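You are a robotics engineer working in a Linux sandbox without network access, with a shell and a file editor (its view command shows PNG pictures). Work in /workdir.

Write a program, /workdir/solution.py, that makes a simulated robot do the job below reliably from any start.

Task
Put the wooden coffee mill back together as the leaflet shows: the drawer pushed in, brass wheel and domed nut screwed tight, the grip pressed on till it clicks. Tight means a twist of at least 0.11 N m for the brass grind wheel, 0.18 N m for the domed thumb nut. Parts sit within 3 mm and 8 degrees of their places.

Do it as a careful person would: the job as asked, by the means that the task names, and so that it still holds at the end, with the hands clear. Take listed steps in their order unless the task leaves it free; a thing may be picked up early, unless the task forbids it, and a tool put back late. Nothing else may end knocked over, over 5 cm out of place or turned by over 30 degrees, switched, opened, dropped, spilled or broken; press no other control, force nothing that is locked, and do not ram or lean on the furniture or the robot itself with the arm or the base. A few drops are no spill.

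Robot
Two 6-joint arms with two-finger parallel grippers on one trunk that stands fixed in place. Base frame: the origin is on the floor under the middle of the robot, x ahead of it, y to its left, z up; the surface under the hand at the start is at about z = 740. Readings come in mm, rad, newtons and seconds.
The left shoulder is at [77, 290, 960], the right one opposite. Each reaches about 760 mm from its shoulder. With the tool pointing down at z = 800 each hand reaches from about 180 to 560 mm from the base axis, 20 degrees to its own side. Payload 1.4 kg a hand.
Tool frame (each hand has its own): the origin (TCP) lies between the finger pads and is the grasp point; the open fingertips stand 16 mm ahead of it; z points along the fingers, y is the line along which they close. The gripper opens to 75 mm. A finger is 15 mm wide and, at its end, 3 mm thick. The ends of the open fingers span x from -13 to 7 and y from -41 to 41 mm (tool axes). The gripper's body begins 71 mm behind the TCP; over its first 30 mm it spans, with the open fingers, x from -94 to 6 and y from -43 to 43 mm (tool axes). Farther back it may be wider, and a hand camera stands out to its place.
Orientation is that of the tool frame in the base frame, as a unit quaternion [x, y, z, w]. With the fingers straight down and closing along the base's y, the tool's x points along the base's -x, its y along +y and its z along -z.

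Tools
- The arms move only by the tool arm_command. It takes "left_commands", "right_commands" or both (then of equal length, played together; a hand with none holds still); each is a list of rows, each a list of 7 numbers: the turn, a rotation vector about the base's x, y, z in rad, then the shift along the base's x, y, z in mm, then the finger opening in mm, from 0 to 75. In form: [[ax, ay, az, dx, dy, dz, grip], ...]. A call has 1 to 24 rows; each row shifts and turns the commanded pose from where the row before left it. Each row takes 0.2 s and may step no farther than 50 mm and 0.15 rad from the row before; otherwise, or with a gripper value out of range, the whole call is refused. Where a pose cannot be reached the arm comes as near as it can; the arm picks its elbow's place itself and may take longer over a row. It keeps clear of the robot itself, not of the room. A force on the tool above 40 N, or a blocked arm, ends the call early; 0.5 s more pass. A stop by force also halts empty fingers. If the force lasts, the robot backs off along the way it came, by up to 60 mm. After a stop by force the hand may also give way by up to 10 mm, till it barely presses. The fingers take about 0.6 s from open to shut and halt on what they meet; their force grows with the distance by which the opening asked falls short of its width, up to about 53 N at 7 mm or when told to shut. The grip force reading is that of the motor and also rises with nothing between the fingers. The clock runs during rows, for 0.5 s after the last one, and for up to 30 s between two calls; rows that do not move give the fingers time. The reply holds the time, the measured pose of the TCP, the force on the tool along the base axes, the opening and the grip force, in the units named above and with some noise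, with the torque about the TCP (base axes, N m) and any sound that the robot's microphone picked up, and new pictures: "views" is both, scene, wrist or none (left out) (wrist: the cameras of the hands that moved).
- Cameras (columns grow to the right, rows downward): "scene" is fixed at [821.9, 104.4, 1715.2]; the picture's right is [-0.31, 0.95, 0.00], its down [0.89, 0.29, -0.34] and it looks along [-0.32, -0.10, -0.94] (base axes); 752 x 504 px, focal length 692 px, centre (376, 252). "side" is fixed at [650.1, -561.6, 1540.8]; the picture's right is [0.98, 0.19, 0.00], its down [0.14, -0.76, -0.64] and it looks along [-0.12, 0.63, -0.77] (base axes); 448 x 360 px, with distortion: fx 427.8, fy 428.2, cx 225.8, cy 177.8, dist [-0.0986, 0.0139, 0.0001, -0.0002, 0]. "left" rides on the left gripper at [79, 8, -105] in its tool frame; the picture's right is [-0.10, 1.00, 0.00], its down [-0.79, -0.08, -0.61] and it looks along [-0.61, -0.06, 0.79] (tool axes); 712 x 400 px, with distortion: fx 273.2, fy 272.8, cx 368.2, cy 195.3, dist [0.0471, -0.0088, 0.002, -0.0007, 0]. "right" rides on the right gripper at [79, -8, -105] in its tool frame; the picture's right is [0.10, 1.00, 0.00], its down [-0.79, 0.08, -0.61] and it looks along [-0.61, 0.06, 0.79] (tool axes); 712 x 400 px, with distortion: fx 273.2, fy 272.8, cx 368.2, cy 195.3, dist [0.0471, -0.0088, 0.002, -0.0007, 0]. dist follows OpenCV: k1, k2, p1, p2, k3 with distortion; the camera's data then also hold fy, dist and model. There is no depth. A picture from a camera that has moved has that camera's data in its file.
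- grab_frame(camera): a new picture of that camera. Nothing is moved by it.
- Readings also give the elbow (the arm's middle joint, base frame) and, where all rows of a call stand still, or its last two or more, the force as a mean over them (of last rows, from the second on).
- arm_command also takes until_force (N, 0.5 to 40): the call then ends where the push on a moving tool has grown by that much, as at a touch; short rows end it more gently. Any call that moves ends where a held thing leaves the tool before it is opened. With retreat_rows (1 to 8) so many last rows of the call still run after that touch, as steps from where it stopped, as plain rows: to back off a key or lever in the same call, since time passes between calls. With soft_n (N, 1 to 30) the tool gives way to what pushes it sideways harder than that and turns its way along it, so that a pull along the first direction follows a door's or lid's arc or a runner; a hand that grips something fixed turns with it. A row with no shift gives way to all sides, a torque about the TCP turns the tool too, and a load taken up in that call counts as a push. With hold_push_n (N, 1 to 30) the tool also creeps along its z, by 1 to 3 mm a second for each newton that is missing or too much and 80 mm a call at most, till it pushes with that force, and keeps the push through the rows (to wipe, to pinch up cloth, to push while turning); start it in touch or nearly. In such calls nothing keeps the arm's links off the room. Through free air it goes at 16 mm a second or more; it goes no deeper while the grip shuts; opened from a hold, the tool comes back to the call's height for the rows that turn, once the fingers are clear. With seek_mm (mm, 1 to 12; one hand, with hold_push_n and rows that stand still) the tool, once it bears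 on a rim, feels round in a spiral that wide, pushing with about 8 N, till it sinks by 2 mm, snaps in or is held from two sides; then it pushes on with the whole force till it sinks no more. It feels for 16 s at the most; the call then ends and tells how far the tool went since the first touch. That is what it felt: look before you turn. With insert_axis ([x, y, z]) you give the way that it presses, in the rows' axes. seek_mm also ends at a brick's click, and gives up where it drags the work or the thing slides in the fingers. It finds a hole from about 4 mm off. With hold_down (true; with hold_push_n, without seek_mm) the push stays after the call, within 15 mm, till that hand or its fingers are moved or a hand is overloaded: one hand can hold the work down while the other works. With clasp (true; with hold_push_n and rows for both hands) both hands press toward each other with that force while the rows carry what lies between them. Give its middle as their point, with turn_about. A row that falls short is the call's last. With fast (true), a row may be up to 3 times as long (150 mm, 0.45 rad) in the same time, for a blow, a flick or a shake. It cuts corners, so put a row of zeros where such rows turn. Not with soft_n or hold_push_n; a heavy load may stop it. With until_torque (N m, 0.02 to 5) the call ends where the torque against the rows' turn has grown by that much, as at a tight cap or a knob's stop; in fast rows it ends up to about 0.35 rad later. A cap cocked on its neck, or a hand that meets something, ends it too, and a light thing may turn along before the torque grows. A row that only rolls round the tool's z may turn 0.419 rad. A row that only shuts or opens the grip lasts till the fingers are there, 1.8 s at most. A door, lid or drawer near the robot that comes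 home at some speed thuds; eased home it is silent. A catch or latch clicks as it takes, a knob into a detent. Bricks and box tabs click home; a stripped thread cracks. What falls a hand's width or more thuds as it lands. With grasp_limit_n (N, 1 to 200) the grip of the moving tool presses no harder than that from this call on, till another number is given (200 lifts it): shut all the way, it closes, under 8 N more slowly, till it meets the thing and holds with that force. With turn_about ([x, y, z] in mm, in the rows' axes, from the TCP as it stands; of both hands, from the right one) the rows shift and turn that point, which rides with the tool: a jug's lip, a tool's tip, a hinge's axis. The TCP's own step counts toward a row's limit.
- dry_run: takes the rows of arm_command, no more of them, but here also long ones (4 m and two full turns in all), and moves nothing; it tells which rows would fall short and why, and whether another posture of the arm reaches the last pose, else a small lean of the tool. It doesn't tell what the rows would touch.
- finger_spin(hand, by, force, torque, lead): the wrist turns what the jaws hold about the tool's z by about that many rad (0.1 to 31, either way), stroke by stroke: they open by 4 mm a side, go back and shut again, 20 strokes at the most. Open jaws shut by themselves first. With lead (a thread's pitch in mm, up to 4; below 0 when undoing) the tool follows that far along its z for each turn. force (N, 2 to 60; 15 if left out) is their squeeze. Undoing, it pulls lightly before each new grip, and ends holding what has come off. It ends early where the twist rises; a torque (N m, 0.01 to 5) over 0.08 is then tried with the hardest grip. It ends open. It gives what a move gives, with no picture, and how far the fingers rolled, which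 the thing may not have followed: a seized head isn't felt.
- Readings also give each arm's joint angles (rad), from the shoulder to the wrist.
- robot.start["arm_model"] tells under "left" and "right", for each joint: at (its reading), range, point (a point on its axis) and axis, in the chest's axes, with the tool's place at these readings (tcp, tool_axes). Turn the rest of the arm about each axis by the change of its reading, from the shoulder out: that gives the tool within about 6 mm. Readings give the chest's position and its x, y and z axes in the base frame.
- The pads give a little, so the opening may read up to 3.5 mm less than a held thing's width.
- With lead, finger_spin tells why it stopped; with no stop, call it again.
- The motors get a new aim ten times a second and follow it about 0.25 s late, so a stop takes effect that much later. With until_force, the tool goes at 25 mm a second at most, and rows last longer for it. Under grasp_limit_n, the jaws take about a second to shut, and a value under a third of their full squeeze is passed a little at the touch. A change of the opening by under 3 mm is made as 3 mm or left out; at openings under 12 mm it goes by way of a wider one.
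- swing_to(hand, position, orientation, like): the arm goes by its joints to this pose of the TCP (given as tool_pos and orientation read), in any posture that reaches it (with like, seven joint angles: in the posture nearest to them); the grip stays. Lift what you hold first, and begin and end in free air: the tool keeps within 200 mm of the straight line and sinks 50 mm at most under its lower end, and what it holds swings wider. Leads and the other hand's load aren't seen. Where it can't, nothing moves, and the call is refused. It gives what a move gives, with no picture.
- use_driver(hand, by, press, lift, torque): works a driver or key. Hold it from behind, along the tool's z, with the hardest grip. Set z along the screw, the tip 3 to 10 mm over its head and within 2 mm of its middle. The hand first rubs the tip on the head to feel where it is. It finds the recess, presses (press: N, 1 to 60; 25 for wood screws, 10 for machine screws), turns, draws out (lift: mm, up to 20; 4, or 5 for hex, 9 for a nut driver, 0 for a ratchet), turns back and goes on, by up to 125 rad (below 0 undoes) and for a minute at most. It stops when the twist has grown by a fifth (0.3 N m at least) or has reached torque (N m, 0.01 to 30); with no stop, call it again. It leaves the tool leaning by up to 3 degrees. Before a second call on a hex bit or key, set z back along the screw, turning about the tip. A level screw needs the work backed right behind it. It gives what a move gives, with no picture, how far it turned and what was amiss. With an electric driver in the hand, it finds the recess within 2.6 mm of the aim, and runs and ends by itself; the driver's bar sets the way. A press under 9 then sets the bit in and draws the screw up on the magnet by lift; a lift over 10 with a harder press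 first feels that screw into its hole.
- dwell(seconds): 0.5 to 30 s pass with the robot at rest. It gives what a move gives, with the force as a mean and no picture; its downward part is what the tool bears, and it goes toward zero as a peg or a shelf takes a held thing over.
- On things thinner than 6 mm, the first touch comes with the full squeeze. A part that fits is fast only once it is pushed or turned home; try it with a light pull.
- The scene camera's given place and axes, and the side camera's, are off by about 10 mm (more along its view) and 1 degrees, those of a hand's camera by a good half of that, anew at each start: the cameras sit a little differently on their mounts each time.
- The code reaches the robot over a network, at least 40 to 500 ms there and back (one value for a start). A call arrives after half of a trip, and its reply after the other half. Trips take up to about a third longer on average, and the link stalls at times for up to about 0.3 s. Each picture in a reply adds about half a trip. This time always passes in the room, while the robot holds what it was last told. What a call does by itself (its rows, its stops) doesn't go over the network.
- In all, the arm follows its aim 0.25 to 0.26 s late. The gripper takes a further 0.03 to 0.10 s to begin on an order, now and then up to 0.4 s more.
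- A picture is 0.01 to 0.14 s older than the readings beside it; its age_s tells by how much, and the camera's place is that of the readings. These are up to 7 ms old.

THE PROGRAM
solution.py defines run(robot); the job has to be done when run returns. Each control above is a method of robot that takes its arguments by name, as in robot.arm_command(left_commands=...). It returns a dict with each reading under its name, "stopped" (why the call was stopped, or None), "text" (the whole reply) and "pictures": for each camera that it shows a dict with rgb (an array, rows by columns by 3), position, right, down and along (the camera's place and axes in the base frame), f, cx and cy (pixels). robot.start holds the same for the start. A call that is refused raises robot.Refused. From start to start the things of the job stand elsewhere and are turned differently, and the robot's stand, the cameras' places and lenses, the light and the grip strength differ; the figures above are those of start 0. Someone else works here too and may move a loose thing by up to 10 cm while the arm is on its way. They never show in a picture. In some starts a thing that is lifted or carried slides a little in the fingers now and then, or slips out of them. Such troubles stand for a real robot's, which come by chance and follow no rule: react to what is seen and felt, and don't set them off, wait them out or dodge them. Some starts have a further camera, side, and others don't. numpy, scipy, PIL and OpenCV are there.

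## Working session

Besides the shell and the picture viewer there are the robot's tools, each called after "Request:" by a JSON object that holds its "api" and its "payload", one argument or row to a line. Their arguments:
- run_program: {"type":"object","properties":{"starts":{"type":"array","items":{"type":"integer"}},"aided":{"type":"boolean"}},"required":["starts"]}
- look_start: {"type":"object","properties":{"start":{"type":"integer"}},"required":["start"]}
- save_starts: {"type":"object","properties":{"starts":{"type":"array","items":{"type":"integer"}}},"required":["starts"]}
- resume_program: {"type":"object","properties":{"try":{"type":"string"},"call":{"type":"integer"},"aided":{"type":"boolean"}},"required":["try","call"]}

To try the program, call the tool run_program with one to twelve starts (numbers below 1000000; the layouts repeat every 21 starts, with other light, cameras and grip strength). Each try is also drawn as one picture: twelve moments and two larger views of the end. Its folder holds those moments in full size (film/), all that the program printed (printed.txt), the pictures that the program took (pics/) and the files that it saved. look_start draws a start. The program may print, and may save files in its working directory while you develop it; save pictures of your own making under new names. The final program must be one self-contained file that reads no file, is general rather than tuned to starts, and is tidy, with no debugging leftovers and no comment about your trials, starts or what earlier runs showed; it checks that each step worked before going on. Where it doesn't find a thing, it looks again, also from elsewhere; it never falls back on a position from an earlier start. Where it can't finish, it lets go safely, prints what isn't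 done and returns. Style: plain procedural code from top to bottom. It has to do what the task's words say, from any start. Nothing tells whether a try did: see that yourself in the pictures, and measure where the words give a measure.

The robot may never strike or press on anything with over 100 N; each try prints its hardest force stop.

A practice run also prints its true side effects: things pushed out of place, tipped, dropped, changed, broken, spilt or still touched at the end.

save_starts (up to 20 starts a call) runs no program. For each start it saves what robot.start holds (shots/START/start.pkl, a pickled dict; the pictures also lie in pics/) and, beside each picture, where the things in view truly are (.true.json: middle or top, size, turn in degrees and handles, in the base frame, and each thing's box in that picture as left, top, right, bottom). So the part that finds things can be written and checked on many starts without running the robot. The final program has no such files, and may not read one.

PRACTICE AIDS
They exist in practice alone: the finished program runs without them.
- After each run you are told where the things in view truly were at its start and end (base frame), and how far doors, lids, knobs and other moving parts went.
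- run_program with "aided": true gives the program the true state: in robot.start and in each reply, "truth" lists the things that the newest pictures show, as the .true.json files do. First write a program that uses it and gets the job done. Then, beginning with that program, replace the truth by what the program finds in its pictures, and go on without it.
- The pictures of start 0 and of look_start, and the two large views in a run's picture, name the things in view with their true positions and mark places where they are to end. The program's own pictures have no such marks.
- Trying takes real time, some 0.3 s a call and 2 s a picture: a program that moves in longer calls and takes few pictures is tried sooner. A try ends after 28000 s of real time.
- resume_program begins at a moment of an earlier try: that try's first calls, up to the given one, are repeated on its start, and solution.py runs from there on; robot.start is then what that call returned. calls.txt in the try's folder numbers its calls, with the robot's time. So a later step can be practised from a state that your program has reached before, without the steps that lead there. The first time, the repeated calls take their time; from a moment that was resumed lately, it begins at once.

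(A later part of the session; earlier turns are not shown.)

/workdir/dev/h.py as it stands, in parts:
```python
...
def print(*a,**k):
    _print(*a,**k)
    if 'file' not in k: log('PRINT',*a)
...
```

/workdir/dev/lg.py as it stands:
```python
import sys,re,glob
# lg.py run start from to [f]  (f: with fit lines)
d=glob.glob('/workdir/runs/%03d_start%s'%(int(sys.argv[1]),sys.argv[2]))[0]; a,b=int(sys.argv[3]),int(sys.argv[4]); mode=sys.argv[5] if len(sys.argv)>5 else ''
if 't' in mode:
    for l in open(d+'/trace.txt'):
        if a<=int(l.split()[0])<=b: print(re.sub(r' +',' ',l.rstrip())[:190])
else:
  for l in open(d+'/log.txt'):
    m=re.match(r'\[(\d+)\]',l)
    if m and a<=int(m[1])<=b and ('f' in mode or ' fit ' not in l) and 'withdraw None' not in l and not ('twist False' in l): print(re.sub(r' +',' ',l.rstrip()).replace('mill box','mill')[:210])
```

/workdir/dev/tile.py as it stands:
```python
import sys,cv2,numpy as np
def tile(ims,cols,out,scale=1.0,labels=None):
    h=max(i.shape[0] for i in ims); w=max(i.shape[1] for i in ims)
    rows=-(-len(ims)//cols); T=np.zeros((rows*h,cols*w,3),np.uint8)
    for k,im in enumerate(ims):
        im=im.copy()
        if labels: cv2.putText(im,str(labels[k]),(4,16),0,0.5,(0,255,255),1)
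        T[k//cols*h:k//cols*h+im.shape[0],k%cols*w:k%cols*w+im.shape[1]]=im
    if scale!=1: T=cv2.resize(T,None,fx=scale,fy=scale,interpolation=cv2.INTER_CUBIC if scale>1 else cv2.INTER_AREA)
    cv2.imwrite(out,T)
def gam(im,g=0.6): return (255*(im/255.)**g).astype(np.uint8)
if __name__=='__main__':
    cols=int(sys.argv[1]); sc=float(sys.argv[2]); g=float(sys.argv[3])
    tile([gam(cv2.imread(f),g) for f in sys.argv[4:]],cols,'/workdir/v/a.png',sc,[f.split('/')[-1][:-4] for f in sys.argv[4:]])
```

Request:
{"api": "run_program", "payload": {
  "starts": [3,7,12,1,2,4,5,9,15,11],
  "aided": true
}}

```text
start 3: the program ran to its end; ended at 1743 s after 701 calls; force stops 0; side effects: none; picture: runs/047_start3/film.png
truly, at the start (base frame, mm): table mill box middle [500.0, -14.0, 835.0], turned 84.0 degrees; cone burr middle [608.0, -64.0, 753.0], turned 64.0 degrees; ring burr middle [473.0, -151.0, 750.0], turned 81.0 degrees; white sleeve middle [514.0, -216.0, 751.0], turned 65.0 degrees; green hopper middle [440.0, -246.0, 764.0], turned 99.0 degrees; red lock ring middle [519.0, 233.0, 744.0], turned 82.0 degrees; black crank middle [564.0, 133.0, 751.0], turned 102.0 degrees; grounds tray middle [743.0, -79.0, 759.0], turned 8.0 degrees; brass grind wheel middle [404.0, 91.0, 746.0], turned 96.0 degrees; domed thumb nut middle [624.0, 44.0, 751.0], turned 70.0 degrees; wooden crank grip middle [502.0, 105.0, 759.0], turned 50.0 degrees; leaflet middle [261.0, -620.0, 873.0], turned 90.0 degrees; blue clock rim middle [490.0, -415.0, 749.0], turned 90.0 degrees; tide clock case middle [515.0, -620.0, 760.0], turned 90.0 degrees; deck board middle [380.0, 730.0, 747.0], turned 180.0 degrees
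truly, at the end (base frame, mm): table mill box middle [498.0, -14.0, 835.0], turned 83.0 degrees; cone burr middle [499.0, -14.0, 838.0], turned 26.0 degrees; ring burr middle [499.0, -14.0, 835.0], turned 68.0 degrees; white sleeve middle [499.0, -14.0, 862.0], turned 78.0 degrees; green hopper middle [499.0, -14.0, 855.0], turned 83.0 degrees; red lock ring middle [498.0, -14.0, 897.0], turned 58.0 degrees; black crank middle [504.0, 24.0, 912.0], turned 80.0 degrees; grounds tray middle [518.0, -17.0, 773.0], turned 83.0 degrees; brass grind wheel middle [498.0, -14.0, 887.0], turned 163.0 degrees; domed thumb nut middle [498.0, -14.0, 928.0], turned 75.0 degrees; wooden crank grip middle [511.0, 63.0, 928.0], turned 69.0 degrees; blue clock rim middle [490.0, -415.0, 749.0], turned 90.0 degrees; leaflet middle [261.0, -620.0, 873.0], turned 90.0 degrees; red clock hand middle [633.0, -393.0, 746.0], turned 160.0 degrees; tide clock case middle [515.0, -620.0, 760.0], turned 90.0 degrees; clock cell middle [644.0, -485.0, 755.0], turned 90.0 degrees
Trying again, as the sleeve is not where it was.
DONE 701

start 7: the program ran to its end; ended at 1011 s after 491 calls; force stops 0; side effects: moulin sleeve is still touched; picture: runs/047_start7/film.png
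truly, at the start (base frame, mm): table mill box middle [471.0, -4.0, 835.0], turned 103.0 degrees; cone burr middle [550.0, -126.0, 753.0], turned 72.0 degrees; ring burr middle [470.0, -129.0, 750.0], turned 121.0 degrees; white sleeve middle [584.0, -198.0, 751.0], turned 61.0 degrees; green hopper middle [434.0, -252.0, 764.0], turned 94.0 degrees; red lock ring middle [405.0, 160.0, 744.0], turned 79.0 degrees; black crank middle [510.0, 205.0, 751.0], turned 122.0 degrees; grounds tray middle [688.0, -62.0, 759.0], turned 10.0 degrees; brass grind wheel middle [410.0, 109.0, 746.0], turned 76.0 degrees; domed thumb nut middle [622.0, 51.0, 751.0], turned 111.0 degrees; wooden crank grip middle [517.0, 122.0, 759.0], turned 70.0 degrees; leaflet middle [261.0, -620.0, 873.0], turned 90.0 degrees; leaflet middle [269.0, 3.0, 873.0], turned 91.0 degrees; blue clock rim middle [490.0, -415.0, 749.0], turned 90.0 degrees; tide clock case middle [515.0, -620.0, 760.0], turned 90.0 degrees; clock cell middle [644.0, -485.0, 755.0], turned 90.0 degrees
truly, at the end (base frame, mm): table mill box middle [474.0, -3.0, 835.0], turned 101.0 degrees; cone burr middle [474.0, -3.0, 838.0], turned 89.0 degrees; ring burr middle [474.0, -3.0, 835.0], turned 114.0 degrees; white sleeve middle [476.0, -3.0, 945.0], turned 124.0 degrees; green hopper middle [434.0, -252.0, 764.0], turned 94.0 degrees; red lock ring middle [405.0, 160.0, 744.0], turned 79.0 degrees; black crank middle [510.0, 205.0, 751.0], turned 122.0 degrees; grounds tray middle [494.0, 0.0, 773.0], turned 101.0 degrees; brass grind wheel middle [410.0, 109.0, 746.0], turned 76.0 degrees; domed thumb nut middle [622.0, 51.0, 751.0], turned 111.0 degrees; wooden crank grip middle [517.0, 122.0, 759.0], turned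 70.0 degrees; leaflet middle [269.0, 3.0, 873.0], turned 91.0 degrees
   [230] STOP stopped in row 7 (right hand): the held thing left the tool; the commanded pose is now the measured one
Trying again, as the sleeve slipped out of the fingers.
Trying again, as the sleeve does not go on.
Trying again, as the sleeve does not go on.
FAILED in sleeve 491 args)
  File "solution.py", line 1876, in fit_part
    set_on(hand, name, turn)
    ~~~~~~^^^^^^^^^^^^^^^^^^
  File "solution.py", line 2003, in g
    r=f(*a,**k)
  File "solution.py", line 1565, in set_on
    raise Trouble(f"the {name} does not go on")
<run_path>.Trouble: the sleeve does not go on

start 12: the program ran to its end; ended at 1425 s after 605 calls; force stops 0; side effects: none; picture: runs/047_start12/film.png
truly, at the start (base frame, mm): table mill box middle [444.0, -13.0, 835.0], turned 94.0 degrees; cone burr middle [567.0, -98.0, 753.0], turned 100.0 degrees; ring burr middle [464.0, -122.0, 750.0], turned 87.0 degrees; white sleeve middle [417.0, -152.0, 751.0], turned 98.0 degrees; green hopper middle [468.0, -238.0, 764.0], turned 101.0 degrees; red lock ring middle [464.0, 184.0, 744.0], turned 97.0 degrees; black crank middle [559.0, 114.0, 751.0], turned 100.0 degrees; grounds tray middle [704.0, -155.0, 759.0], turned -34.0 degrees; brass grind wheel middle [414.0, 123.0, 746.0], turned 63.0 degrees; domed thumb nut middle [680.0, 53.0, 751.0], turned 99.0 degrees; wooden crank grip middle [579.0, 238.0, 759.0], turned 88.0 degrees; leaflet middle [261.0, -620.0, 873.0], turned 90.0 degrees; blue clock rim middle [490.0, -415.0, 749.0], turned 90.0 degrees; deck board middle [380.0, 730.0, 747.0], turned 180.0 degrees; tide clock case middle [515.0, -620.0, 760.0], turned 90.0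 degrees; clock cell middle [644.0, -485.0, 755.0], turned 90.0 degrees
truly, at the end (base frame, mm): table mill box middle [439.0, -10.0, 835.0], turned 76.0 degrees; cone burr middle [439.0, -10.0, 838.0], turned 105.0 degrees; ring burr middle [439.0, -9.0, 835.0], turned 74.0 degrees; white sleeve middle [439.0, -10.0, 862.0], turned 90.0 degrees; green hopper middle [439.0, -10.0, 855.0], turned 78.0 degrees; red lock ring middle [439.0, -11.0, 897.0], turned 72.0 degrees; black crank middle [447.0, 27.0, 912.0], turned 78.0 degrees; grounds tray middle [459.0, -15.0, 773.0], turned 76.0 degrees; brass grind wheel middle [439.0, -10.0, 887.0], turned 104.0 degrees; domed thumb nut middle [439.0, -10.0, 928.0], turned 97.0 degrees; wooden crank grip middle [455.0, 66.0, 928.0], turned 65.0 degrees; blue clock rim middle [490.0, -415.0, 749.0], turned 90.0 degrees; leaflet middle [261.0, -620.0, 873.0], turned 90.0 degrees; red clock hand middle [633.0, -393.0, 746.0], turned 160.0 degrees; tide clock case middle [515.0, -620.0, 760.0], turned 90.0 degrees; clock cell middle [644.0, -485.0, 755.0], turned 90.0 degrees
DONE 605

start 1: the program ran to its end; ended at 1886 s after 753 calls; force stops 0; side effects: none; picture: runs/047_start1/film.png
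truly, at the start (base frame, mm): table mill box middle [524.0, -15.0, 835.0], turned 87.0 degrees; cone burr middle [518.0, -150.0, 753.0], turned 118.0 degrees; ring burr middle [438.0, -157.0, 750.0], turned 74.0 degrees; white sleeve middle [528.0, -219.0, 751.0], turned 88.0 degrees; green hopper middle [437.0, -252.0, 764.0], turned 90.0 degrees; red lock ring middle [446.0, 145.0, 744.0], turned 80.0 degrees; black crank middle [547.0, 153.0, 751.0], turned 66.0 degrees; grounds tray middle [655.0, -159.0, 759.0], turned 21.0 degrees; brass grind wheel middle [458.0, 93.0, 746.0], turned 105.0 degrees; domed thumb nut middle [679.0, 117.0, 751.0], turned 68.0 degrees; wooden crank grip middle [734.0, 121.0, 759.0], turned 99.0 degrees; leaflet middle [261.0, -620.0, 873.0], turned 90.0 degrees; blue clock rim middle [490.0, -415.0, 749.0], turned 90.0 degrees; deck board middle [380.0, 730.0, 747.0], turned 180.0 degrees; tide clock case middle [515.0, -620.0, 760.0], turned 90.0 degrees
truly, at the end (base frame, mm): table mill box middle [525.0, -13.0, 835.0], turned 84.0 degrees; cone burr middle [524.0, -13.0, 838.0], turned 144.0 degrees; ring burr middle [524.0, -13.0, 835.0], turned 92.0 degrees; white sleeve middle [524.0, -12.0, 862.0], turned 129.0 degrees; green hopper middle [525.0, -13.0, 855.0], turned 84.0 degrees; red lock ring middle [524.0, -13.0, 897.0], turned 76.0 degrees; black crank middle [528.0, 25.0, 912.0], turned 84.0 degrees; grounds tray middle [545.0, -15.0, 773.0], turned 84.0 degrees; brass grind wheel middle [525.0, -13.0, 887.0], turned 161.0 degrees; domed thumb nut middle [525.0, -13.0, 928.0], turned 45.0 degrees; wooden crank grip middle [533.0, 65.0, 927.0], turned 89.0 degrees; blue clock rim middle [490.0, -415.0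, 749.0], turned 90.0 degrees; leaflet middle [261.0, -620.0, 873.0], turned 90.0 degrees; red clock hand middle [633.0, -393.0, 746.0], turned 160.0 degrees; tide clock case middle [515.0, -620.0, 760.0], turned 90.0 degrees; clock cell middle [644.0, -485.0, 755.0], turned 90.0 degrees
Trying again, as the ring burr does not go on.
Trying again, as the ring burr is not where it was.
DONE 753

start 2: the program ran to its end; ended at 786 s after 329 calls; force stops 0; side effects: none; picture: runs/047_start2/film.png
truly, at the start (base frame, mm): table mill box middle [452.0, -7.0, 835.0], turned 80.0 degrees; cone burr middle [516.0, -125.0, 753.0], turned 66.0 degrees; ring burr middle [414.0, -128.0, 750.0], turned 80.0 degrees; white sleeve middle [632.0, -144.0, 751.0], turned 119.0 degrees; green hopper middle [426.0, -232.0, 764.0], turned 107.0 degrees; red lock ring middle [406.0, 151.0, 744.0], turned 77.0 degrees; black crank middle [574.0, 118.0, 751.0], turned 98.0 degrees; grounds tray middle [717.0, -169.0, 759.0], turned 12.0 degrees; brass grind wheel middle [474.0, 122.0, 746.0], turned 94.0 degrees; domed thumb nut middle [661.0, -20.0, 751.0], turned 79.0 degrees; wooden crank grip middle [496.0, 192.0, 759.0], turned 55.0 degrees; leaflet middle [261.0, -620.0, 873.0], turned 90.0 degrees; leaflet middle [261.0, -10.0, 873.0], turned 90.0 degrees; blue clock rim middle [490.0, -415.0, 749.0], turned 90.0 degrees; tide clock case middle [515.0, -620.0, 760.0], turned 90.0 degrees
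truly, at the end (base frame, mm): table mill box middle [451.0, -6.0, 835.0], turned 73.0 degrees; cone burr middle [451.0, -6.0, 838.0], turned 84.0 degrees; ring burr middle [451.0, -7.0, 835.0], turned 53.0 degrees; white sleeve middle [451.0, -6.0, 862.0], turned 144.0 degrees; green hopper middle [691.0, -169.0, 765.0], turned 103.0 degrees; red lock ring middle [406.0, 151.0, 744.0], turned 77.0 degrees; black crank middle [574.0, 118.0, 751.0], turned 98.0 degrees; grounds tray middle [470.0, -13.0, 773.0], turned 73.0 degrees; brass grind wheel middle [474.0, 122.0, 746.0], turned 94.0 degrees; domed thumb nut middle [661.0, -20.0, 751.0], turned 79.0 degrees; wooden crank grip middle [580.0, 205.0, 759.0], turned 50.0 degrees; leaflet middle [261.0, -10.0, 873.0], turned 90.0 degrees; blue clock rim middle [490.0, -415.0, 749.0], turned 90.0 degrees; red clock hand middle [634.0, -393.0, 746.0], turned 160.0 degrees
   [255] STOP stopped in row 9 (right hand): the held thing left the tool; the commanded pose is now the measured one
Trying again, as the hopper slipped out of the fingers.
The hopper is not seen on the table.
Trying again, as the hopper is not seen on the mill.
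The hopper is not seen on the table.
Trying again, as the hopper is not seen on the mill.
The hopper is not seen on the table.
FAILED in hopper 329 eated(both_views("right"), name, 0.5)
    ~~~~~~~~~~~^^^^^^^^^^^^^^^^^^^^^^^^^^^^^^^^
  File "solution.py", line 2003, in g
    r=f(*a,**k)
  File "solution.py", line 1583, in find_seated
    raise Trouble(f"the {name} is not seen on the mill")
<run_path>.Trouble: the hopper is not seen on the mill

start 4: the program ran to its end; ended at 615 s after 227 calls; force stops 0; side effects: moulin box is still touched; picture: runs/047_start4/film.png
truly, at the start (base frame, mm): table mill box middle [464.0, 9.0, 835.0], turned 95.0 degrees; cone burr middle [641.0, 3.0, 753.0], turned 61.0 degrees; ring burr middle [456.0, -99.0, 750.0], turned 87.0 degrees; white sleeve middle [534.0, -237.0, 751.0], turned 67.0 degrees; green hopper middle [452.0, -217.0, 764.0], turned 91.0 degrees; red lock ring middle [482.0, 209.0, 744.0], turned 79.0 degrees; black crank middle [538.0, 175.0, 751.0], turned 91.0 degrees; grounds tray middle [707.0, -144.0, 759.0], turned 22.0 degrees; brass grind wheel middle [452.0, 121.0, 746.0], turned 123.0 degrees; domed thumb nut middle [607.0, 90.0, 751.0], turned 126.0 degrees; wooden crank grip middle [724.0, 163.0, 759.0], turned 91.0 degrees; leaflet middle [267.0, -3.0, 873.0], turned 90.0 degrees; deck board middle [380.0, 730.0, 747.0], turned 180.0 degrees; blue clock rim middle [490.0, -415.0, 749.0], turned 90.0 degrees; deck board middle [380.0, 820.0, 747.0], turned 180.0 degrees
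truly, at the end (base frame, mm): table mill box middle [666.0, 50.0, 848.0], turned 69.0 degrees; cone burr middle [666.0, 49.0, 851.0], turned 52.0 degrees; ring burr middle [456.0, -99.0, 750.0], turned 87.0 degrees; white sleeve middle [534.0, -237.0, 751.0], turned 67.0 degrees; green hopper middle [452.0, -217.0, 764.0], turned 91.0 degrees; red lock ring middle [482.0, 209.0, 744.0], turned 79.0 degrees; black crank middle [538.0, 175.0, 751.0], turned 91.0 degrees; grounds tray middle [684.0, 54.0, 785.0], turned 69.0 degrees; brass grind wheel middle [443.0, 141.0, 746.0], turned 115.0 degrees; domed thumb nut middle [607.0, 90.0, 751.0], turned 126.0 degrees; wooden crank grip middle [724.0, 163.0, 759.0], turned 91.0 degrees; blue clock rim middle [490.0, -415.0, 749.0], turned 90.0 degrees; leaflet middle [261.0, -620.0, 873.0], turned 90.0 degrees; red clock hand middle [633.0, -393.0, 746.0], turned 160.0 degrees; tide clock case middle [515.0, -620.0, 760.0], turned 90.0 degrees; clock cell middle [644.0, -485.0, 755.0], turned 90.0 degrees
Trying again, as the cone burr does not go on.
   [225] STOP stopped in row 19 (left hand): the arm was blocked; the commanded pose is now the measured one
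Trying again, as the left arm was stopped on its way.
   [226] STOP stopped in row 15 (left hand): the arm was blocked; the commanded pose is now the measured one
Trying again, as the left arm was stopped on its way.
   [227] STOP stopped in row 16 (left hand): the arm was blocked; the commanded pose is now the measured one
FAILED in cone_burr 227 e 1368, in put_down
    travel(hand, tool_for(hand, shifted(pose, 40 * UP)), 20)
    ~~~~~~^^^^^^^^^^^^^^^^^^^^^^^^^^^^^^^^^^^^^^^^^^^^^^^^^^
  File "solution.py", line 895, in travel
    raise Trouble(f"the {hand} arm was stopped on its way")
<run_path>.Trouble: the left arm was stopped on its way

start 5: the program ran to its end; ended at 1585 s after 620 calls; force stops 0; side effects: none; picture: runs/047_start5/film.png
truly, at the start (base frame, mm): table mill box middle [484.0, -11.0, 835.0], turned 79.0 degrees; cone burr middle [610.0, -86.0, 753.0], turned 124.0 degrees; ring burr middle [456.0, -158.0, 750.0], turned 98.0 degrees; white sleeve middle [576.0, -138.0, 751.0], turned 95.0 degrees; green hopper middle [455.0, -261.0, 764.0], turned 76.0 degrees; red lock ring middle [553.0, 112.0, 744.0], turned 104.0 degrees; black crank middle [487.0, 161.0, 751.0], turned 94.0 degrees; grounds tray middle [650.0, -213.0, 759.0], turned -17.0 degrees; brass grind wheel middle [420.0, 111.0, 746.0], turned 88.0 degrees; domed thumb nut middle [566.0, 163.0, 751.0], turned 64.0 degrees; wooden crank grip middle [543.0, 216.0, 759.0], turned 121.0 degrees; leaflet middle [261.0, -620.0, 873.0], turned 90.0 degrees; blue clock rim middle [490.0, -415.0, 749.0], turned 90.0 degrees; deck board middle [380.0, 730.0, 747.0], turned 180.0 degrees; tide clock case middle [515.0, -620.0, 760.0], turned 90.0 degrees
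truly, at the end (base frame, mm): table mill box middle [457.0, 6.0, 835.0], turned 79.0 degrees; cone burr middle [457.0, 6.0, 838.0], turned 149.0 degrees; ring burr middle [457.0, 6.0, 835.0], turned 112.0 degrees; white sleeve middle [457.0, 6.0, 862.0], turned 120.0 degrees; green hopper middle [458.0, 6.0, 855.0], turned 79.0 degrees; red lock ring middle [457.0, 5.0, 897.0], turned 74.0 degrees; black crank middle [466.0, 42.0, 912.0], turned 75.0 degrees; grounds tray middle [477.0, 1.0, 773.0], turned 79.0 degrees; brass grind wheel middle [457.0, 6.0, 887.0], turned 146.0 degrees; domed thumb nut middle [457.0, 6.0, 928.0], turned 20.0 degrees; wooden crank grip middle [476.0, 81.0, 928.0], turned 104.0 degrees; blue clock rim middle [490.0, -415.0, 749.0], turned 90.0 degrees; leaflet middle [261.0, -620.0, 873.0], turned 90.0 degrees; red clock hand middle [633.0, -393.0, 746.0], turned 160.0 degrees; tide clock case middle [515.0, -620.0, 760.0], turned 90.0 degrees; clock cell middle [644.0, -485.0, 755.0], turned 90.0 degrees
DONE 620

start 9: the program ran to its end; ended at 1504 s after 631 calls; force stops 0; side effects: none; picture: runs/047_start9/film.png
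truly, at the start (base frame, mm): table mill box middle [483.0, -19.0, 835.0], turned 82.0 degrees; cone burr middle [612.0, -36.0, 753.0], turned 112.0 degrees; ring burr middle [439.0, -134.0, 750.0], turned 74.0 degrees; white sleeve middle [565.0, -184.0, 751.0], turned 92.0 degrees; green hopper middle [471.0, -228.0, 764.0], turned 83.0 degrees; red lock ring middle [440.0, 207.0, 744.0], turned 82.0 degrees; black crank middle [504.0, 142.0, 751.0], turned 98.0 degrees; grounds tray middle [644.0, -218.0, 759.0], turned 28.0 degrees; brass grind wheel middle [426.0, 112.0, 746.0], turned 100.0 degrees; domed thumb nut middle [693.0, 45.0, 751.0], turned 114.0 degrees; wooden crank grip middle [567.0, 108.0, 759.0], turned 73.0 degrees; leaflet middle [261.0, -620.0, 873.0], turned 90.0 degrees; leaflet middle [278.0, -25.0, 873.0], turned 86.0 degrees; blue clock rim middle [490.0, -415.0, 749.0], turned 90.0 degrees; tide clock case middle [515.0, -620.0, 760.0], turned 90.0 degrees
truly, at the end (base frame, mm): table mill box middle [468.0, -37.0, 835.0], turned 68.0 degrees; cone burr middle [468.0, -37.0, 838.0], turned 144.0 degrees; ring burr middle [467.0, -37.0, 835.0], turned 62.0 degrees; white sleeve middle [467.0, -36.0, 862.0], turned 131.0 degrees; green hopper middle [467.0, -36.0, 855.0], turned 68.0 degrees; red lock ring middle [467.0, -37.0, 897.0], turned 54.0 degrees; black crank middle [481.0, -1.0, 912.0], turned 69.0 degrees; grounds tray middle [487.0, -45.0, 773.0], turned 68.0 degrees; brass grind wheel middle [468.0, -37.0, 887.0], turned 147.0 degrees; domed thumb nut middle [468.0, -37.0, 928.0], turned 115.0 degrees; wooden crank grip middle [495.0, 36.0, 927.0], turned 61.0 degrees; blue clock rim middle [490.0, -415.0, 749.0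], turned 90.0 degrees; leaflet middle [261.0, -620.0, 873.0], turned 90.0 degrees; red clock hand middle [633.0, -393.0, 746.0], turned 160.0 degrees; tide clock case middle [515.0, -620.0, 760.0], turned 90.0 degrees; clock cell middle [644.0, -485.0, 755.0], turned 90.0 degrees
DONE 631

start 15: the program ran to its end; ended at 1464 s after 608 calls; force stops 0; side effects: none; picture: runs/047_start15/film.png
truly, at the start (base frame, mm): table mill box middle [465.0, -2.0, 835.0], turned 105.0 degrees; cone burr middle [542.0, -165.0, 753.0], turned 119.0 degrees; ring burr middle [423.0, -125.0, 750.0], turned 100.0 degrees; white sleeve middle [563.0, -219.0, 751.0], turned 114.0 degrees; green hopper middle [450.0, -230.0, 764.0], turned 110.0 degrees; red lock ring middle [550.0, 218.0, 744.0], turned 88.0 degrees; black crank middle [573.0, 107.0, 751.0], turned 85.0 degrees; grounds tray middle [633.0, -86.0, 759.0], turned 12.0 degrees; brass grind wheel middle [428.0, 121.0, 746.0], turned 81.0 degrees; domed thumb nut middle [693.0, 26.0, 751.0], turned 108.0 degrees; wooden crank grip middle [491.0, 234.0, 759.0], turned 123.0 degrees; leaflet middle [261.0, -620.0, 873.0], turned 90.0 degrees; leaflet middle [261.0, -10.0, 873.0], turned 90.0 degrees; blue clock rim middle [490.0, -415.0, 749.0], turned 90.0 degrees; tide clock case middle [515.0, -620.0, 760.0], turned 90.0 degrees; clock cell middle [644.0, -485.0, 755.0], turned 90.0 degrees
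truly, at the end (base frame, mm): table mill box middle [468.0, -6.0, 835.0], turned 103.0 degrees; cone burr middle [468.0, -5.0, 838.0], turned 153.0 degrees; ring burr middle [468.0, -6.0, 835.0], turned 88.0 degrees; white sleeve middle [468.0, -5.0, 862.0], turned 121.0 degrees; green hopper middle [468.0, -6.0, 855.0], turned 105.0 degrees; red lock ring middle [467.0, -7.0, 897.0], turned 50.0 degrees; black crank middle [458.0, 31.0, 912.0], turned 103.0 degrees; grounds tray middle [488.0, -2.0, 773.0], turned 103.0 degrees; brass grind wheel middle [468.0, -6.0, 887.0], turned 124.0 degrees; domed thumb nut middle [468.0, -6.0, 928.0], turned 108.0 degrees; wooden crank grip middle [449.0, 70.0, 928.0], turned 101.0 degrees; blue clock rim middle [490.0, -415.0, 749.0], turned 90.0 degrees; leaflet middle [261.0, -620.0, 873.0], turned 90.0 degrees; red clock hand middle [633.0, -393.0, 746.0], turned 160.0 degrees; tide clock case middle [515.0, -620.0, 760.0], turned 90.0 degrees; clock cell middle [644.0, -485.0, 755.0], turned 90.0 degrees
DONE 608

start 11: the program ran to its end; ended at 191 s after 82 calls; force stops 0; side effects: none; picture: runs/047_start11/film.png
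truly, at the start (base frame, mm): table mill box middle [465.0, -23.0, 835.0], turned 92.0 degrees; cone burr middle [505.0, -138.0, 753.0], turned 68.0 degrees; ring burr middle [427.0, -175.0, 750.0], turned 81.0 degrees; white sleeve middle [517.0, -215.0, 751.0], turned 93.0 degrees; green hopper middle [449.0, -265.0, 764.0], turned 90.0 degrees; red lock ring middle [477.0, 229.0, 744.0], turned 105.0 degrees; black crank middle [570.0, 153.0, 751.0], turned 89.0 degrees; grounds tray middle [638.0, -147.0, 759.0], turned 14.0 degrees; brass grind wheel middle [442.0, 122.0, 746.0], turned 120.0 degrees; domed thumb nut middle [571.0, 30.0, 751.0], turned 83.0 degrees; wooden crank grip middle [722.0, 130.0, 759.0], turned 101.0 degrees; leaflet middle [282.0, -24.0, 873.0], turned 88.0 degrees; deck board middle [380.0, 730.0, 747.0], turned 180.0 degrees; blue clock rim middle [490.0, -415.0, 749.0], turned 90.0 degrees
truly, at the end (base frame, mm): table mill box middle [465.0, -23.0, 835.0], turned 92.0 degrees; cone burr middle [505.0, -138.0, 753.0], turned 68.0 degrees; ring burr middle [427.0, -175.0, 750.0], turned 81.0 degrees; white sleeve middle [517.0, -215.0, 751.0], turned 93.0 degrees; green hopper middle [449.0, -265.0, 764.0], turned 90.0 degrees; red lock ring middle [477.0, 229.0, 744.0], turned 105.0 degrees; black crank middle [570.0, 153.0, 751.0], turned 89.0 degrees; grounds tray middle [638.0, -147.0, 759.0], turned 14.0 degrees; brass grind wheel middle [442.0, 122.0, 746.0], turned 120.0 degrees; domed thumb nut middle [571.0, 30.0, 751.0], turned 83.0 degrees; wooden crank grip middle [722.0, 130.0, 759.0], turned 101.0 degrees; blue clock rim middle [490.0, -415.0, 749.0], turned 90.0 degrees; leaflet middle [261.0, -620.0, 873.0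], turned 90.0 degrees; red clock hand middle [633.0, -393.0, 746.0], turned 160.0 degrees; tide clock case middle [515.0, -620.0, 760.0], turned 90.0 degrees; clock cell middle [644.0, -485.0, 755.0], turned 90.0 degrees
Trying again, as the mill cannot be turned so that the drawer goes in.
Trying again, as the mill cannot be turned so that the drawer goes in.
Trying again, as the mill cannot be turned so that the drawer goes in.
FAILED in drawer 82  in fit_drawer
    goal, needed, in_the_way = plan_drawer()
                               ~~~~~~~~~~~^^
  File "solution.py", line 1269, in plan_drawer
    raise Trouble("the mill cannot be turned so that the drawer goes in")
<run_path>.Trouble: the mill cannot be turned so that the drawer goes in
```

```bash
cd /workdir/dev; python3 lg.py 47 4 140 230 f | grep -v " fit 1 " | sed 's/| mill/|/' | cut -c1-170 | head -50; python3 lg.py 47 4 222 227 t | cut -c1-150
```

```text
[145] shifted [-1.1 -2. ] -0.7 TRUE mill [0. 0. 0.] yaw 0.0 tilt 0 | [462. 8.] 95.0 0
[147] drawer out -0.4 scene TRUE drawer [ -0.8 -44.6 14. ] yaw 0.0 tilt 0 | [462. 8.] 95.0 0
[148] CK drawer call 148 t 386.9 cpu 70
[149] take cone burr left hd -65 p 58 [654.2 -1.2 740. ] cpu 70
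[158] unsettled [1.9 0.9 2.2]
[158] shut at [21.4 -2.3 22.2]
[160] took cone burr gap 16.7
[160] ease 101
[166] fit 2 mill 0.84/609 d[-1.6 2.3 1.4] 0.6
[166] fit 2 mill 0.82/502 d[ 1.3 -0.9 -1. ] 0.2 cone burr 0.96/107 d[ 0.2 -0.2 -0.1] 0.8 spindle 0.98/97 d[ 1.5 -1.1 -0.1] 0.0
[166] hold [ 1.5 -0.7 199.4] yaw -65.4 lean 0.8 tip [ 0.2 -0.2]
[177] feel 2.5 [ -3.8 -2.9 119.3] yaw -65.1 lean 1.5
[178] feel 4 [ -4.4 -2.5 119.4] yaw -65.5 lean 1.6
[180] feel 5.5 [ -3.9 -2.4 119.3] yaw -65.5 lean 1.3
[181] lower False [ -3.9 -2.4 119.3] yaw -65.5 lean 1.3 TRUE cone burr [ 1. -0.1 85. ] yaw -17.0 tilt 0 | [462. 8.] 95.0 0
[184] fit 2 mill 0.72/941 d[-0.3 -0.9 0.1] 0.5
[184] fit 2 mill 0.73/949 d[ 0. -0. 0.] 0.0 cone burr 0.38/108 d[ 1.6 -0.5 1.2] 3.1
[184] hold [-10. 4.3 120.5] yaw -66.0 lean 3.1 tip [ 0.2 -0.2]
[186] feel 2.5 [ -8.5 4.1 120.2] yaw -67.3 lean 1.1
[187] feel 4 [ -8.4 4.2 120.1] yaw -67.7 lean 1.1
[189] feel 5.5 [ -8.7 4. 120.2] yaw -67.6 lean 1.2
[190] lower False [ -8.7 4. 120.2] yaw -67.6 lean 1.2 TRUE cone burr [ 1. -0.1 85. ] yaw -17.0 tilt 0 | [462. 8.] 95.0 0
[193] fit 2 mill 0.71/979 d[0.1 0.3 0.2] 0.2
[193] fit 2 mill 0.71/973 d[ 0.1 -0. 0. ] 0.0 cone burr 0.41/123 d[-0.7 0.3 0.4] 3.4
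[193] hold [-13.7 4.9 113.4] yaw -68.0 lean 3.9 tip [ 0.2 -0.2]
[195] feel 2.5 [-11.5 4.6 113. ] yaw -66.8 lean 2.0
[196] feel 4 [-11.5 4.3 113. ] yaw -66.9 lean 2.2
[198] feel 5.5 [-11.6 4.2 113. ] yaw -66.9 lean 2.3
[199] lower False [-11.6 4.2 113. ] yaw -66.9 lean 2.3 TRUE cone burr [ 0. 0. 85.] yaw -18.0 tilt 0 | [462. 9.] 96.0 0
[202] fit 2 mill 0.71/987 d[-0.5 1.2 -0.1] 0.8
[202] fit 2 mill 0.73/1009 d[ 0.3 0.1 -0. ] 0.2 cone burr 0.38/123 d[-0.1 1.4 0.2] 0.9
[202] hold [-19. 3.4 117.9] yaw -67.6 lean 1.6 tip [ 0.2 -0.2]
[204] feel 2.5 [-13.2 -1.7 118.2] yaw -65.8 lean 2.7
[206] feel 2.5 [-13.8 -2. 117.7] yaw -66.2 lean 2.9
[207] feel 4 [-12.3 -2.9 117.9] yaw -65.7 lean 2.7
[209] feel 5.5 [-11. -3.7 118. ] yaw -65.5 lean 2.8
[210] lower False [-11. -3.7 118. ] yaw -65.5 lean 2.8 TRUE cone burr [ 1. -0.2 85. ] yaw -18.0 tilt 0 | [466. 18.] 103.0 0
[213] fit 2 mill 0.34/983 d[ 1. -0.3 0.3] 2.1
[213] fit 2 mill 0.37/1006 d[-0.2 -0.1 0.7] 0.7 cone burr 0.34/118 d[-0.3 1.4 -0. ] 4.8
[213] hold [ -9.9 -6.8 108. ] yaw -68.3 lean 2.7 tip [ 0.2 -0.2]
[215] feel 2.5 [ -4.4 -10. 111.1] yaw -64.9 lean 2.2
[216] feel 4 [ -4.7 -10.4 110.7] yaw -64.8 lean 2.5
[218] feel 5.5 [ -5. -9.1 109.9] yaw -65.3 lean 2.2
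[219] lower False [ -5. -9.1 109.9] yaw -65.3 lean 2.2 TRUE cone burr [ 0. 0. 85.] yaw -17.0 tilt 1 | [464. 25.] 104.0 1
[220] PRINT Trying again, as the cone burr does not go on.
[225] PRINT [225] STOP stopped in row 19 (left hand): the arm was blocked; the commanded pose is now the measured one
[225] STOP stopped in row 19 (left hand): the arm was blocked; the commanded pose is now the measured one
[225] PRINT Trying again, as the left arm was stopped on its way.
[226] PRINT [226] STOP stopped in row 15 (left hand): the arm was blocked; the commanded pose is now the measured one
[226] STOP stopped in row 15 (left hand): the arm was blocked; the commanded pose is now the measured one
222 follow glide l 19 t 589.1 [438. 47.5 915. ] hd -32 p 43 lag [-40. 25.1 -79.6] 16.2 F [ 0.6 0.8 -12.5] gap 9.2 56.2
223 follow travel l 19 t 595.2 [ 417.3 278.9 1088.3] hd -7 p 48 lag [-31.2 1.8 -77.9] 17.4 F [ -0.3 -0.1 -12.7] gap 9.2 56.3
224 follow travel l 20 t 600.3 [640.4 106.5 911.5] hd -46 p 46 lag [ 9.9 75.3 150.8] 19.5 F [-5.4 1.9 -6.8] gap 9.2 56.2
225 follow travel l 19 t 605.6 [685.3 43.1 897.3] hd -66 p 67 lag [ 59.6 9.8 135.1] 18.7 F [-2.9 4.2 1.3] gap 9.2 56.4
226 follow travel l 15 t 610.0 [684.8 37.2 896.7] hd -65 p 66 lag [ 58.4 2.9 135.1] 19.2 F [-1. 2.7 1.6] gap 9.2 56.2
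227 follow travel l 16 t 614.6 [685.4 37.4 895.6] hd -65 p 65 lag [ 58.9 3.2 134. ] 18.8 F [1.5 0. 0.5] gap 9.2 56.0
```

```bash
cd /workdir/dev; python3 lg.py 47 4 168 182 t | cut -c1-150; R=../runs/047_start4; python3 tile.py 2 0.55 1 $(ls $R/ov_*c166_* | tail -2) $(ls $R/ov_*c184_* | tail -2)
```

```text
168 follow glide l 5 t 439.2 [468. 10.1 959.4] hd -35 p 58 lag [-2.1 1.4 -3.3] 1.0 F [0.6 0.6 0. ] gap 16.7 55.5
169 follow glide l 6 t 441.3 [467.9 10.5 951.5] hd -35 p 58 lag [-2.3 1.5 -3. ] 0.8 F [-0.1 -0.4 0.4] gap 16.4 55.9
170 follow glide l 6 t 443.4 [467.2 9.4 942.3] hd -36 p 58 lag [-2.7 0.8 -2.2] 0.8 F [0.1 0.5 0.1] gap 16.4 55.8
171 follow glide l 6 t 445.5 [468.1 10.9 932.1] hd -35 p 58 lag [-2.3 1.4 -2.5] 0.7 F [ 0. 0.2 -0.4] gap 16.4 55.8
172 follow glide l 7 t 447.9 [467.4 10.6 923.7] hd -35 p 58 lag [-2.4 1.9 -0.9] 0.6 F [ 0.6 -1.2 0.3] gap 16.4 56.5
173 follow glide l 6 t 450.1 [468.6 9.9 914.9] hd -35 p 58 lag [-1.4 0.9 0.2] 0.4 F [ 0. -1.9 -0.1] gap 16.4 55.6
174 follow glide l 6 t 452.2 [468.4 9.6 903.6] hd -35 p 58 lag [-1.4 0.6 -1.1] 0.4 F [ 0.6 -0.4 -0.7] gap 16.4 56.0
175 follow glide l 6 t 454.4 [468.5 9.5 894.3] hd -35 p 58 lag [-1.4 0.4 -0.3] 0.4 F [ 0.9 0.2 -0.1] gap 16.4 56.3
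176 follow glide l 6 t 456.6 [471.5 6.9 889.5] hd -35 p 59 lag [ 1.6 -2.4 4.4] 0.8 F [0.6 0.4 0.5] gap 9.2 56.2
177 follow feel_in l 17 t 460.9 [471.6 7.1 889.3] hd -35 p 59 lag [-0.1 -1.4 4.2] 0.9 F [-1.3 2.2 2.6] gap 9.1 56.1
178 follow feel_in l 21 t 466.0 [471.3 6.5 889.4] hd -36 p 59 lag [-0.4 -2. 4.3] 1.1 F [-2.5 3. 1.9] gap 9.1 56.3
179 follow feel_in l 13 t 469.6 [470.7 5.3 889.5] hd -35 p 58 lag [-0.7 -2.4 4.6] 0.9 F [-5.9 5. 3.8] gap 9.2 56.3
180 follow feel_in l 12 t 472.9 [471.3 7. 889.3] hd -36 p 59 lag [-0.5 -1.7 4.2] 0.9 F [-1.1 0.9 2.2] gap 9.1 56.4
182 follow glide l 9 t 476.2 [471.1 7.1 889.6] hd -36 p 58 lag [ -3.5 2.3 -15.6] 2.1 F [ 2.8 -2.2 -3.9] gap 9.1 56.8
```

View /workdir/v/a.png

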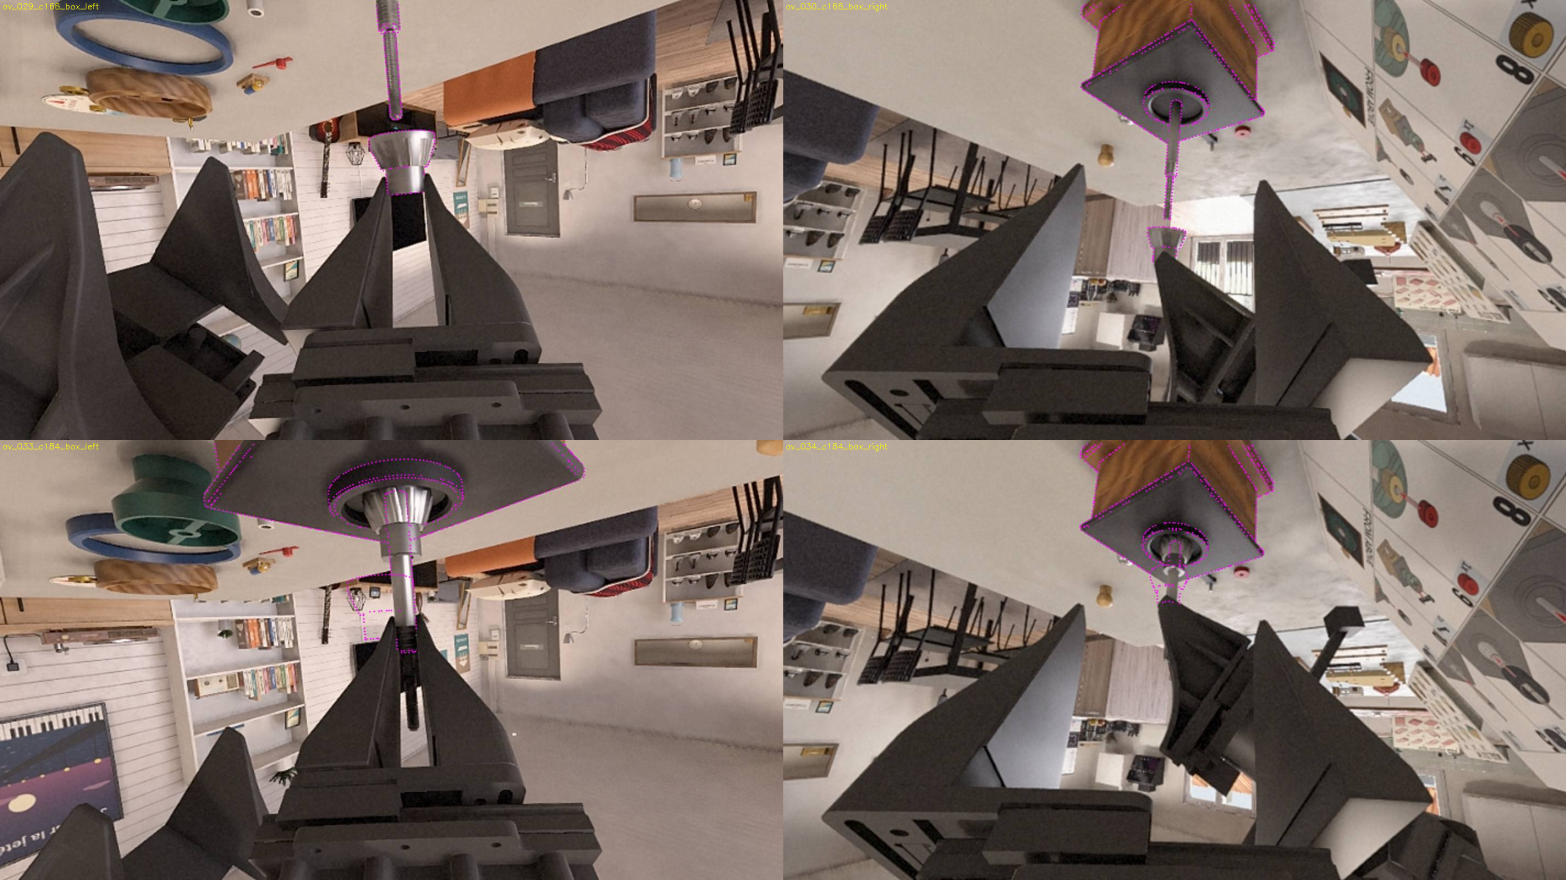

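```bash
cd /workdir/dev; python3 lg.py 47 7 218 310 | sed 's/| mill.*//' | grep -v feel | cut -c1-150 | head -24; python3 lg.py 47 2 245 260 | cut -c1-150 | head -8;  python3 lg.py 47 1 170 330 | sed 's/| mill.*//' | grep -v feel| cut -c1-150 | head -32; python3 - <<'E'
import pickle,glob
for S in (2,7):
    f=sorted(glob.glob(f'/workdir/runs/047_start{S}/pics/*_scene.png')); print(S,[x[-14:-10] for x in f[-30:]])
E
```

```text
[219] seated ring burr 0.1 [ 0.3 -0.6 85.1] yaw -105.0 lean 1.2 TRUE ring burr [-0. -0. 85.] yaw 13.0 tilt 0 
[220] CK ring_burr call 220 t 446.2 cpu 65
[223] take sleeve right hd -10 p 40 [ 584.3 -196. 740. ] cpu 65
[227] shut at [ 7.9 -0.4 20.9]
[229] took sleeve gap 14.0
[229] ease 127
[230] PRINT [230] STOP stopped in row 7 (right hand): the held thing left the tool; the commanded pose is now the measured one
[230] STOP stopped in row 7 (right hand): the held thing left the tool; the commanded pose is now the measured one
[230] PRINT Trying again, as the sleeve slipped out of the fingers.
[232] overlook
[241] overlook
[250] located sleeve True [ 555.9 -140.8 739.9]
[250] take sleeve right hd 15 p 40 [ 555.9 -140.8 739.9] cpu 67
[257] shut at [ 8.9 -0.4 20.5]
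[259] took sleeve gap 13.8
[259] ease 127
[265] hold [ 3.4 -3.3 203.6] yaw -79.5 lean 3.2 tip [ 0.9 -0.1]
[273] lower False [ 2.9 -7.7 191.1] yaw -79.9 lean 2.0 TRUE sleeve [ 2.8 -1.6 186. ] yaw 24.0 tilt 85 
[276] hold [ 4. -7.6 200.9] yaw -79.8 lean 5.9 tip [ 0.7 -0.1]
[286] lower False [ 2.5 -7.9 191.4] yaw -80.0 lean 2.2 TRUE sleeve [ 1.6 -2.3 186. ] yaw 22.0 tilt 81 
[289] hold [ 3. -8.2 198.6] yaw -80.1 lean 1.2 tip [0.7 0.1]
[298] lower False [ 2.8 -5.7 190.8] yaw -79.8 lean 1.7 TRUE sleeve [ 1. -0.2 186. ] yaw 23.0 tilt 84 
[301] hold [ 3.6 -5.5 196.6] yaw -79.9 lean 4.7 tip [0.7 0.1]
[245] CK sleeve call 245 t 562.9 cpu 67
[248] take hopper right hd -72 p 31 [ 425. -230.4 740. ] cpu 67
[252] shut at [23.6 -0.1 51.9]
[254] took hopper gap 21.0
[254] ease 120
[255] PRINT [255] STOP stopped in row 9 (right hand): the held thing left the tool; the commanded pose is now the measured one
[255] STOP stopped in row 9 (right hand): the held thing left the tool; the commanded pose is now the measured one
[255] EXTRA {'heard': 'thud'}
[180] lower True [ 1.8 0.3 85.9] yaw -70.0 lean 0.5 TRUE cone burr [ 0.1 -1. 85. ] yaw 58.0 tilt 0 
[185] seated cone burr 1.4 [ 0.9 0.2 86.4] yaw -70.0 lean 0.1 TRUE cone burr [ 0.1 -1. 85. ] yaw 58.0 tilt 0 
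[186] CK cone_burr call 186 t 392.9 cpu 63
[189] take ring burr right hd 70 p 34 [ 433.3 -156.4 740. ] cpu 63
[195] shut at [ 7.5 0.1 21.7]
[197] took ring burr gap 42.6
[197] ease 113
[203] hold [ -1. 2.4 201.1] yaw -125.2 lean 0.4 tip [ 0. -0.1]
[223] lower False [ 0.8 -2.5 90. ] yaw -124.9 lean 0.8 TRUE ring burr [ 0.2 -2. 89. ] yaw -51.0 tilt 1 
[226] hold [-0.9 -0.2 96.2] yaw -124.9 lean 0.1 tip [ 0. -0.1]
[233] lower False [ 0.4 -0.2 89.7] yaw -125.1 lean 0.2 TRUE ring burr [ 0.1 -1. 89. ] yaw -52.0 tilt 0 
[236] hold [-0.9 -0. 96.2] yaw -124.9 lean 0.7 tip [ 0. -0.1]
[243] lower False [-0.1 -1.2 89.5] yaw -124.9 lean 0.5 TRUE ring burr [ 0.2 -2. 89. ] yaw -52.0 tilt 1 
[246] hold [-0.3 -0.6 95.5] yaw -124.8 lean 0.1 tip [ 0. -0.1]
[253] lower False [ 0.9 -3.5 91.4] yaw -124.9 lean 1.0 TRUE ring burr [ 1.3 -2.9 90. ] yaw -52.0 tilt 1 
[256] hold [ 1.3 -2.4 98.6] yaw -124.7 lean 0.3 tip [ 0. -0.1]
[263] lower False [ 0.1 -0.9 89.9] yaw -124.9 lean 0.3 TRUE ring burr [-0. 0. 89.] yaw -52.0 tilt 0 
[264] PRINT Trying again, as the ring burr does not go on.
[273] put down [ 433.1 -154.7 739.7]
[275] take ring burr right hd 65 p 37 [ 434.1 -154.9 740. ] cpu 67
[277] PRINT Trying again, as the ring burr is not where it was.
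[279] overlook
[288] overlook
[297] located ring burr True [ 510.4 -150.2 739.9]
[297] take ring burr right hd 20 p 40 [ 510.4 -150.2 739.9] cpu 69
[301] shut at [ 9.5 -0.2 21.6]
[303] took ring burr gap 42.9
[303] ease 115
[309] hold [ -0.6 0.7 199.5] yaw -75.0 lean 1.1 tip [-0.1 -0.1]
[323] lower True [ 0.7 -1.3 86.3] yaw -75.0 lean 0.5 TRUE ring burr [-0. 0. 85.] yaw 7.0 tilt 1 
[328] seated ring burr 2.7 [-0.2 1.2 87.7] yaw -75.1 lean 1.1 TRUE ring burr [-0. 0. 85.] yaw 7.0 tilt 0 
[329] CK ring_burr call 329 t 699.7 cpu 70
2 ['/000', '/006', '/096', '/097', '/099', '/121', '/133', '/134', '/141', '/142', '/153', '/154', '/156', '/157', '/159', '/190', '/195', '/199', '/235', '/240', '/244', '/273', '/278', '/282', '/291', '/318', '/344']
7 ['/155', '/156', '/173', '/174', '/175', '/177', '/206', '/211', '/216', '/246', '/251', '/255', '/264', '/308', '/321', '/333', '/349', '/364', '/376', '/397', '/409', '/421', '/432', '/444', '/456', '/478', '/489', '/503', '/515', '/528']
```

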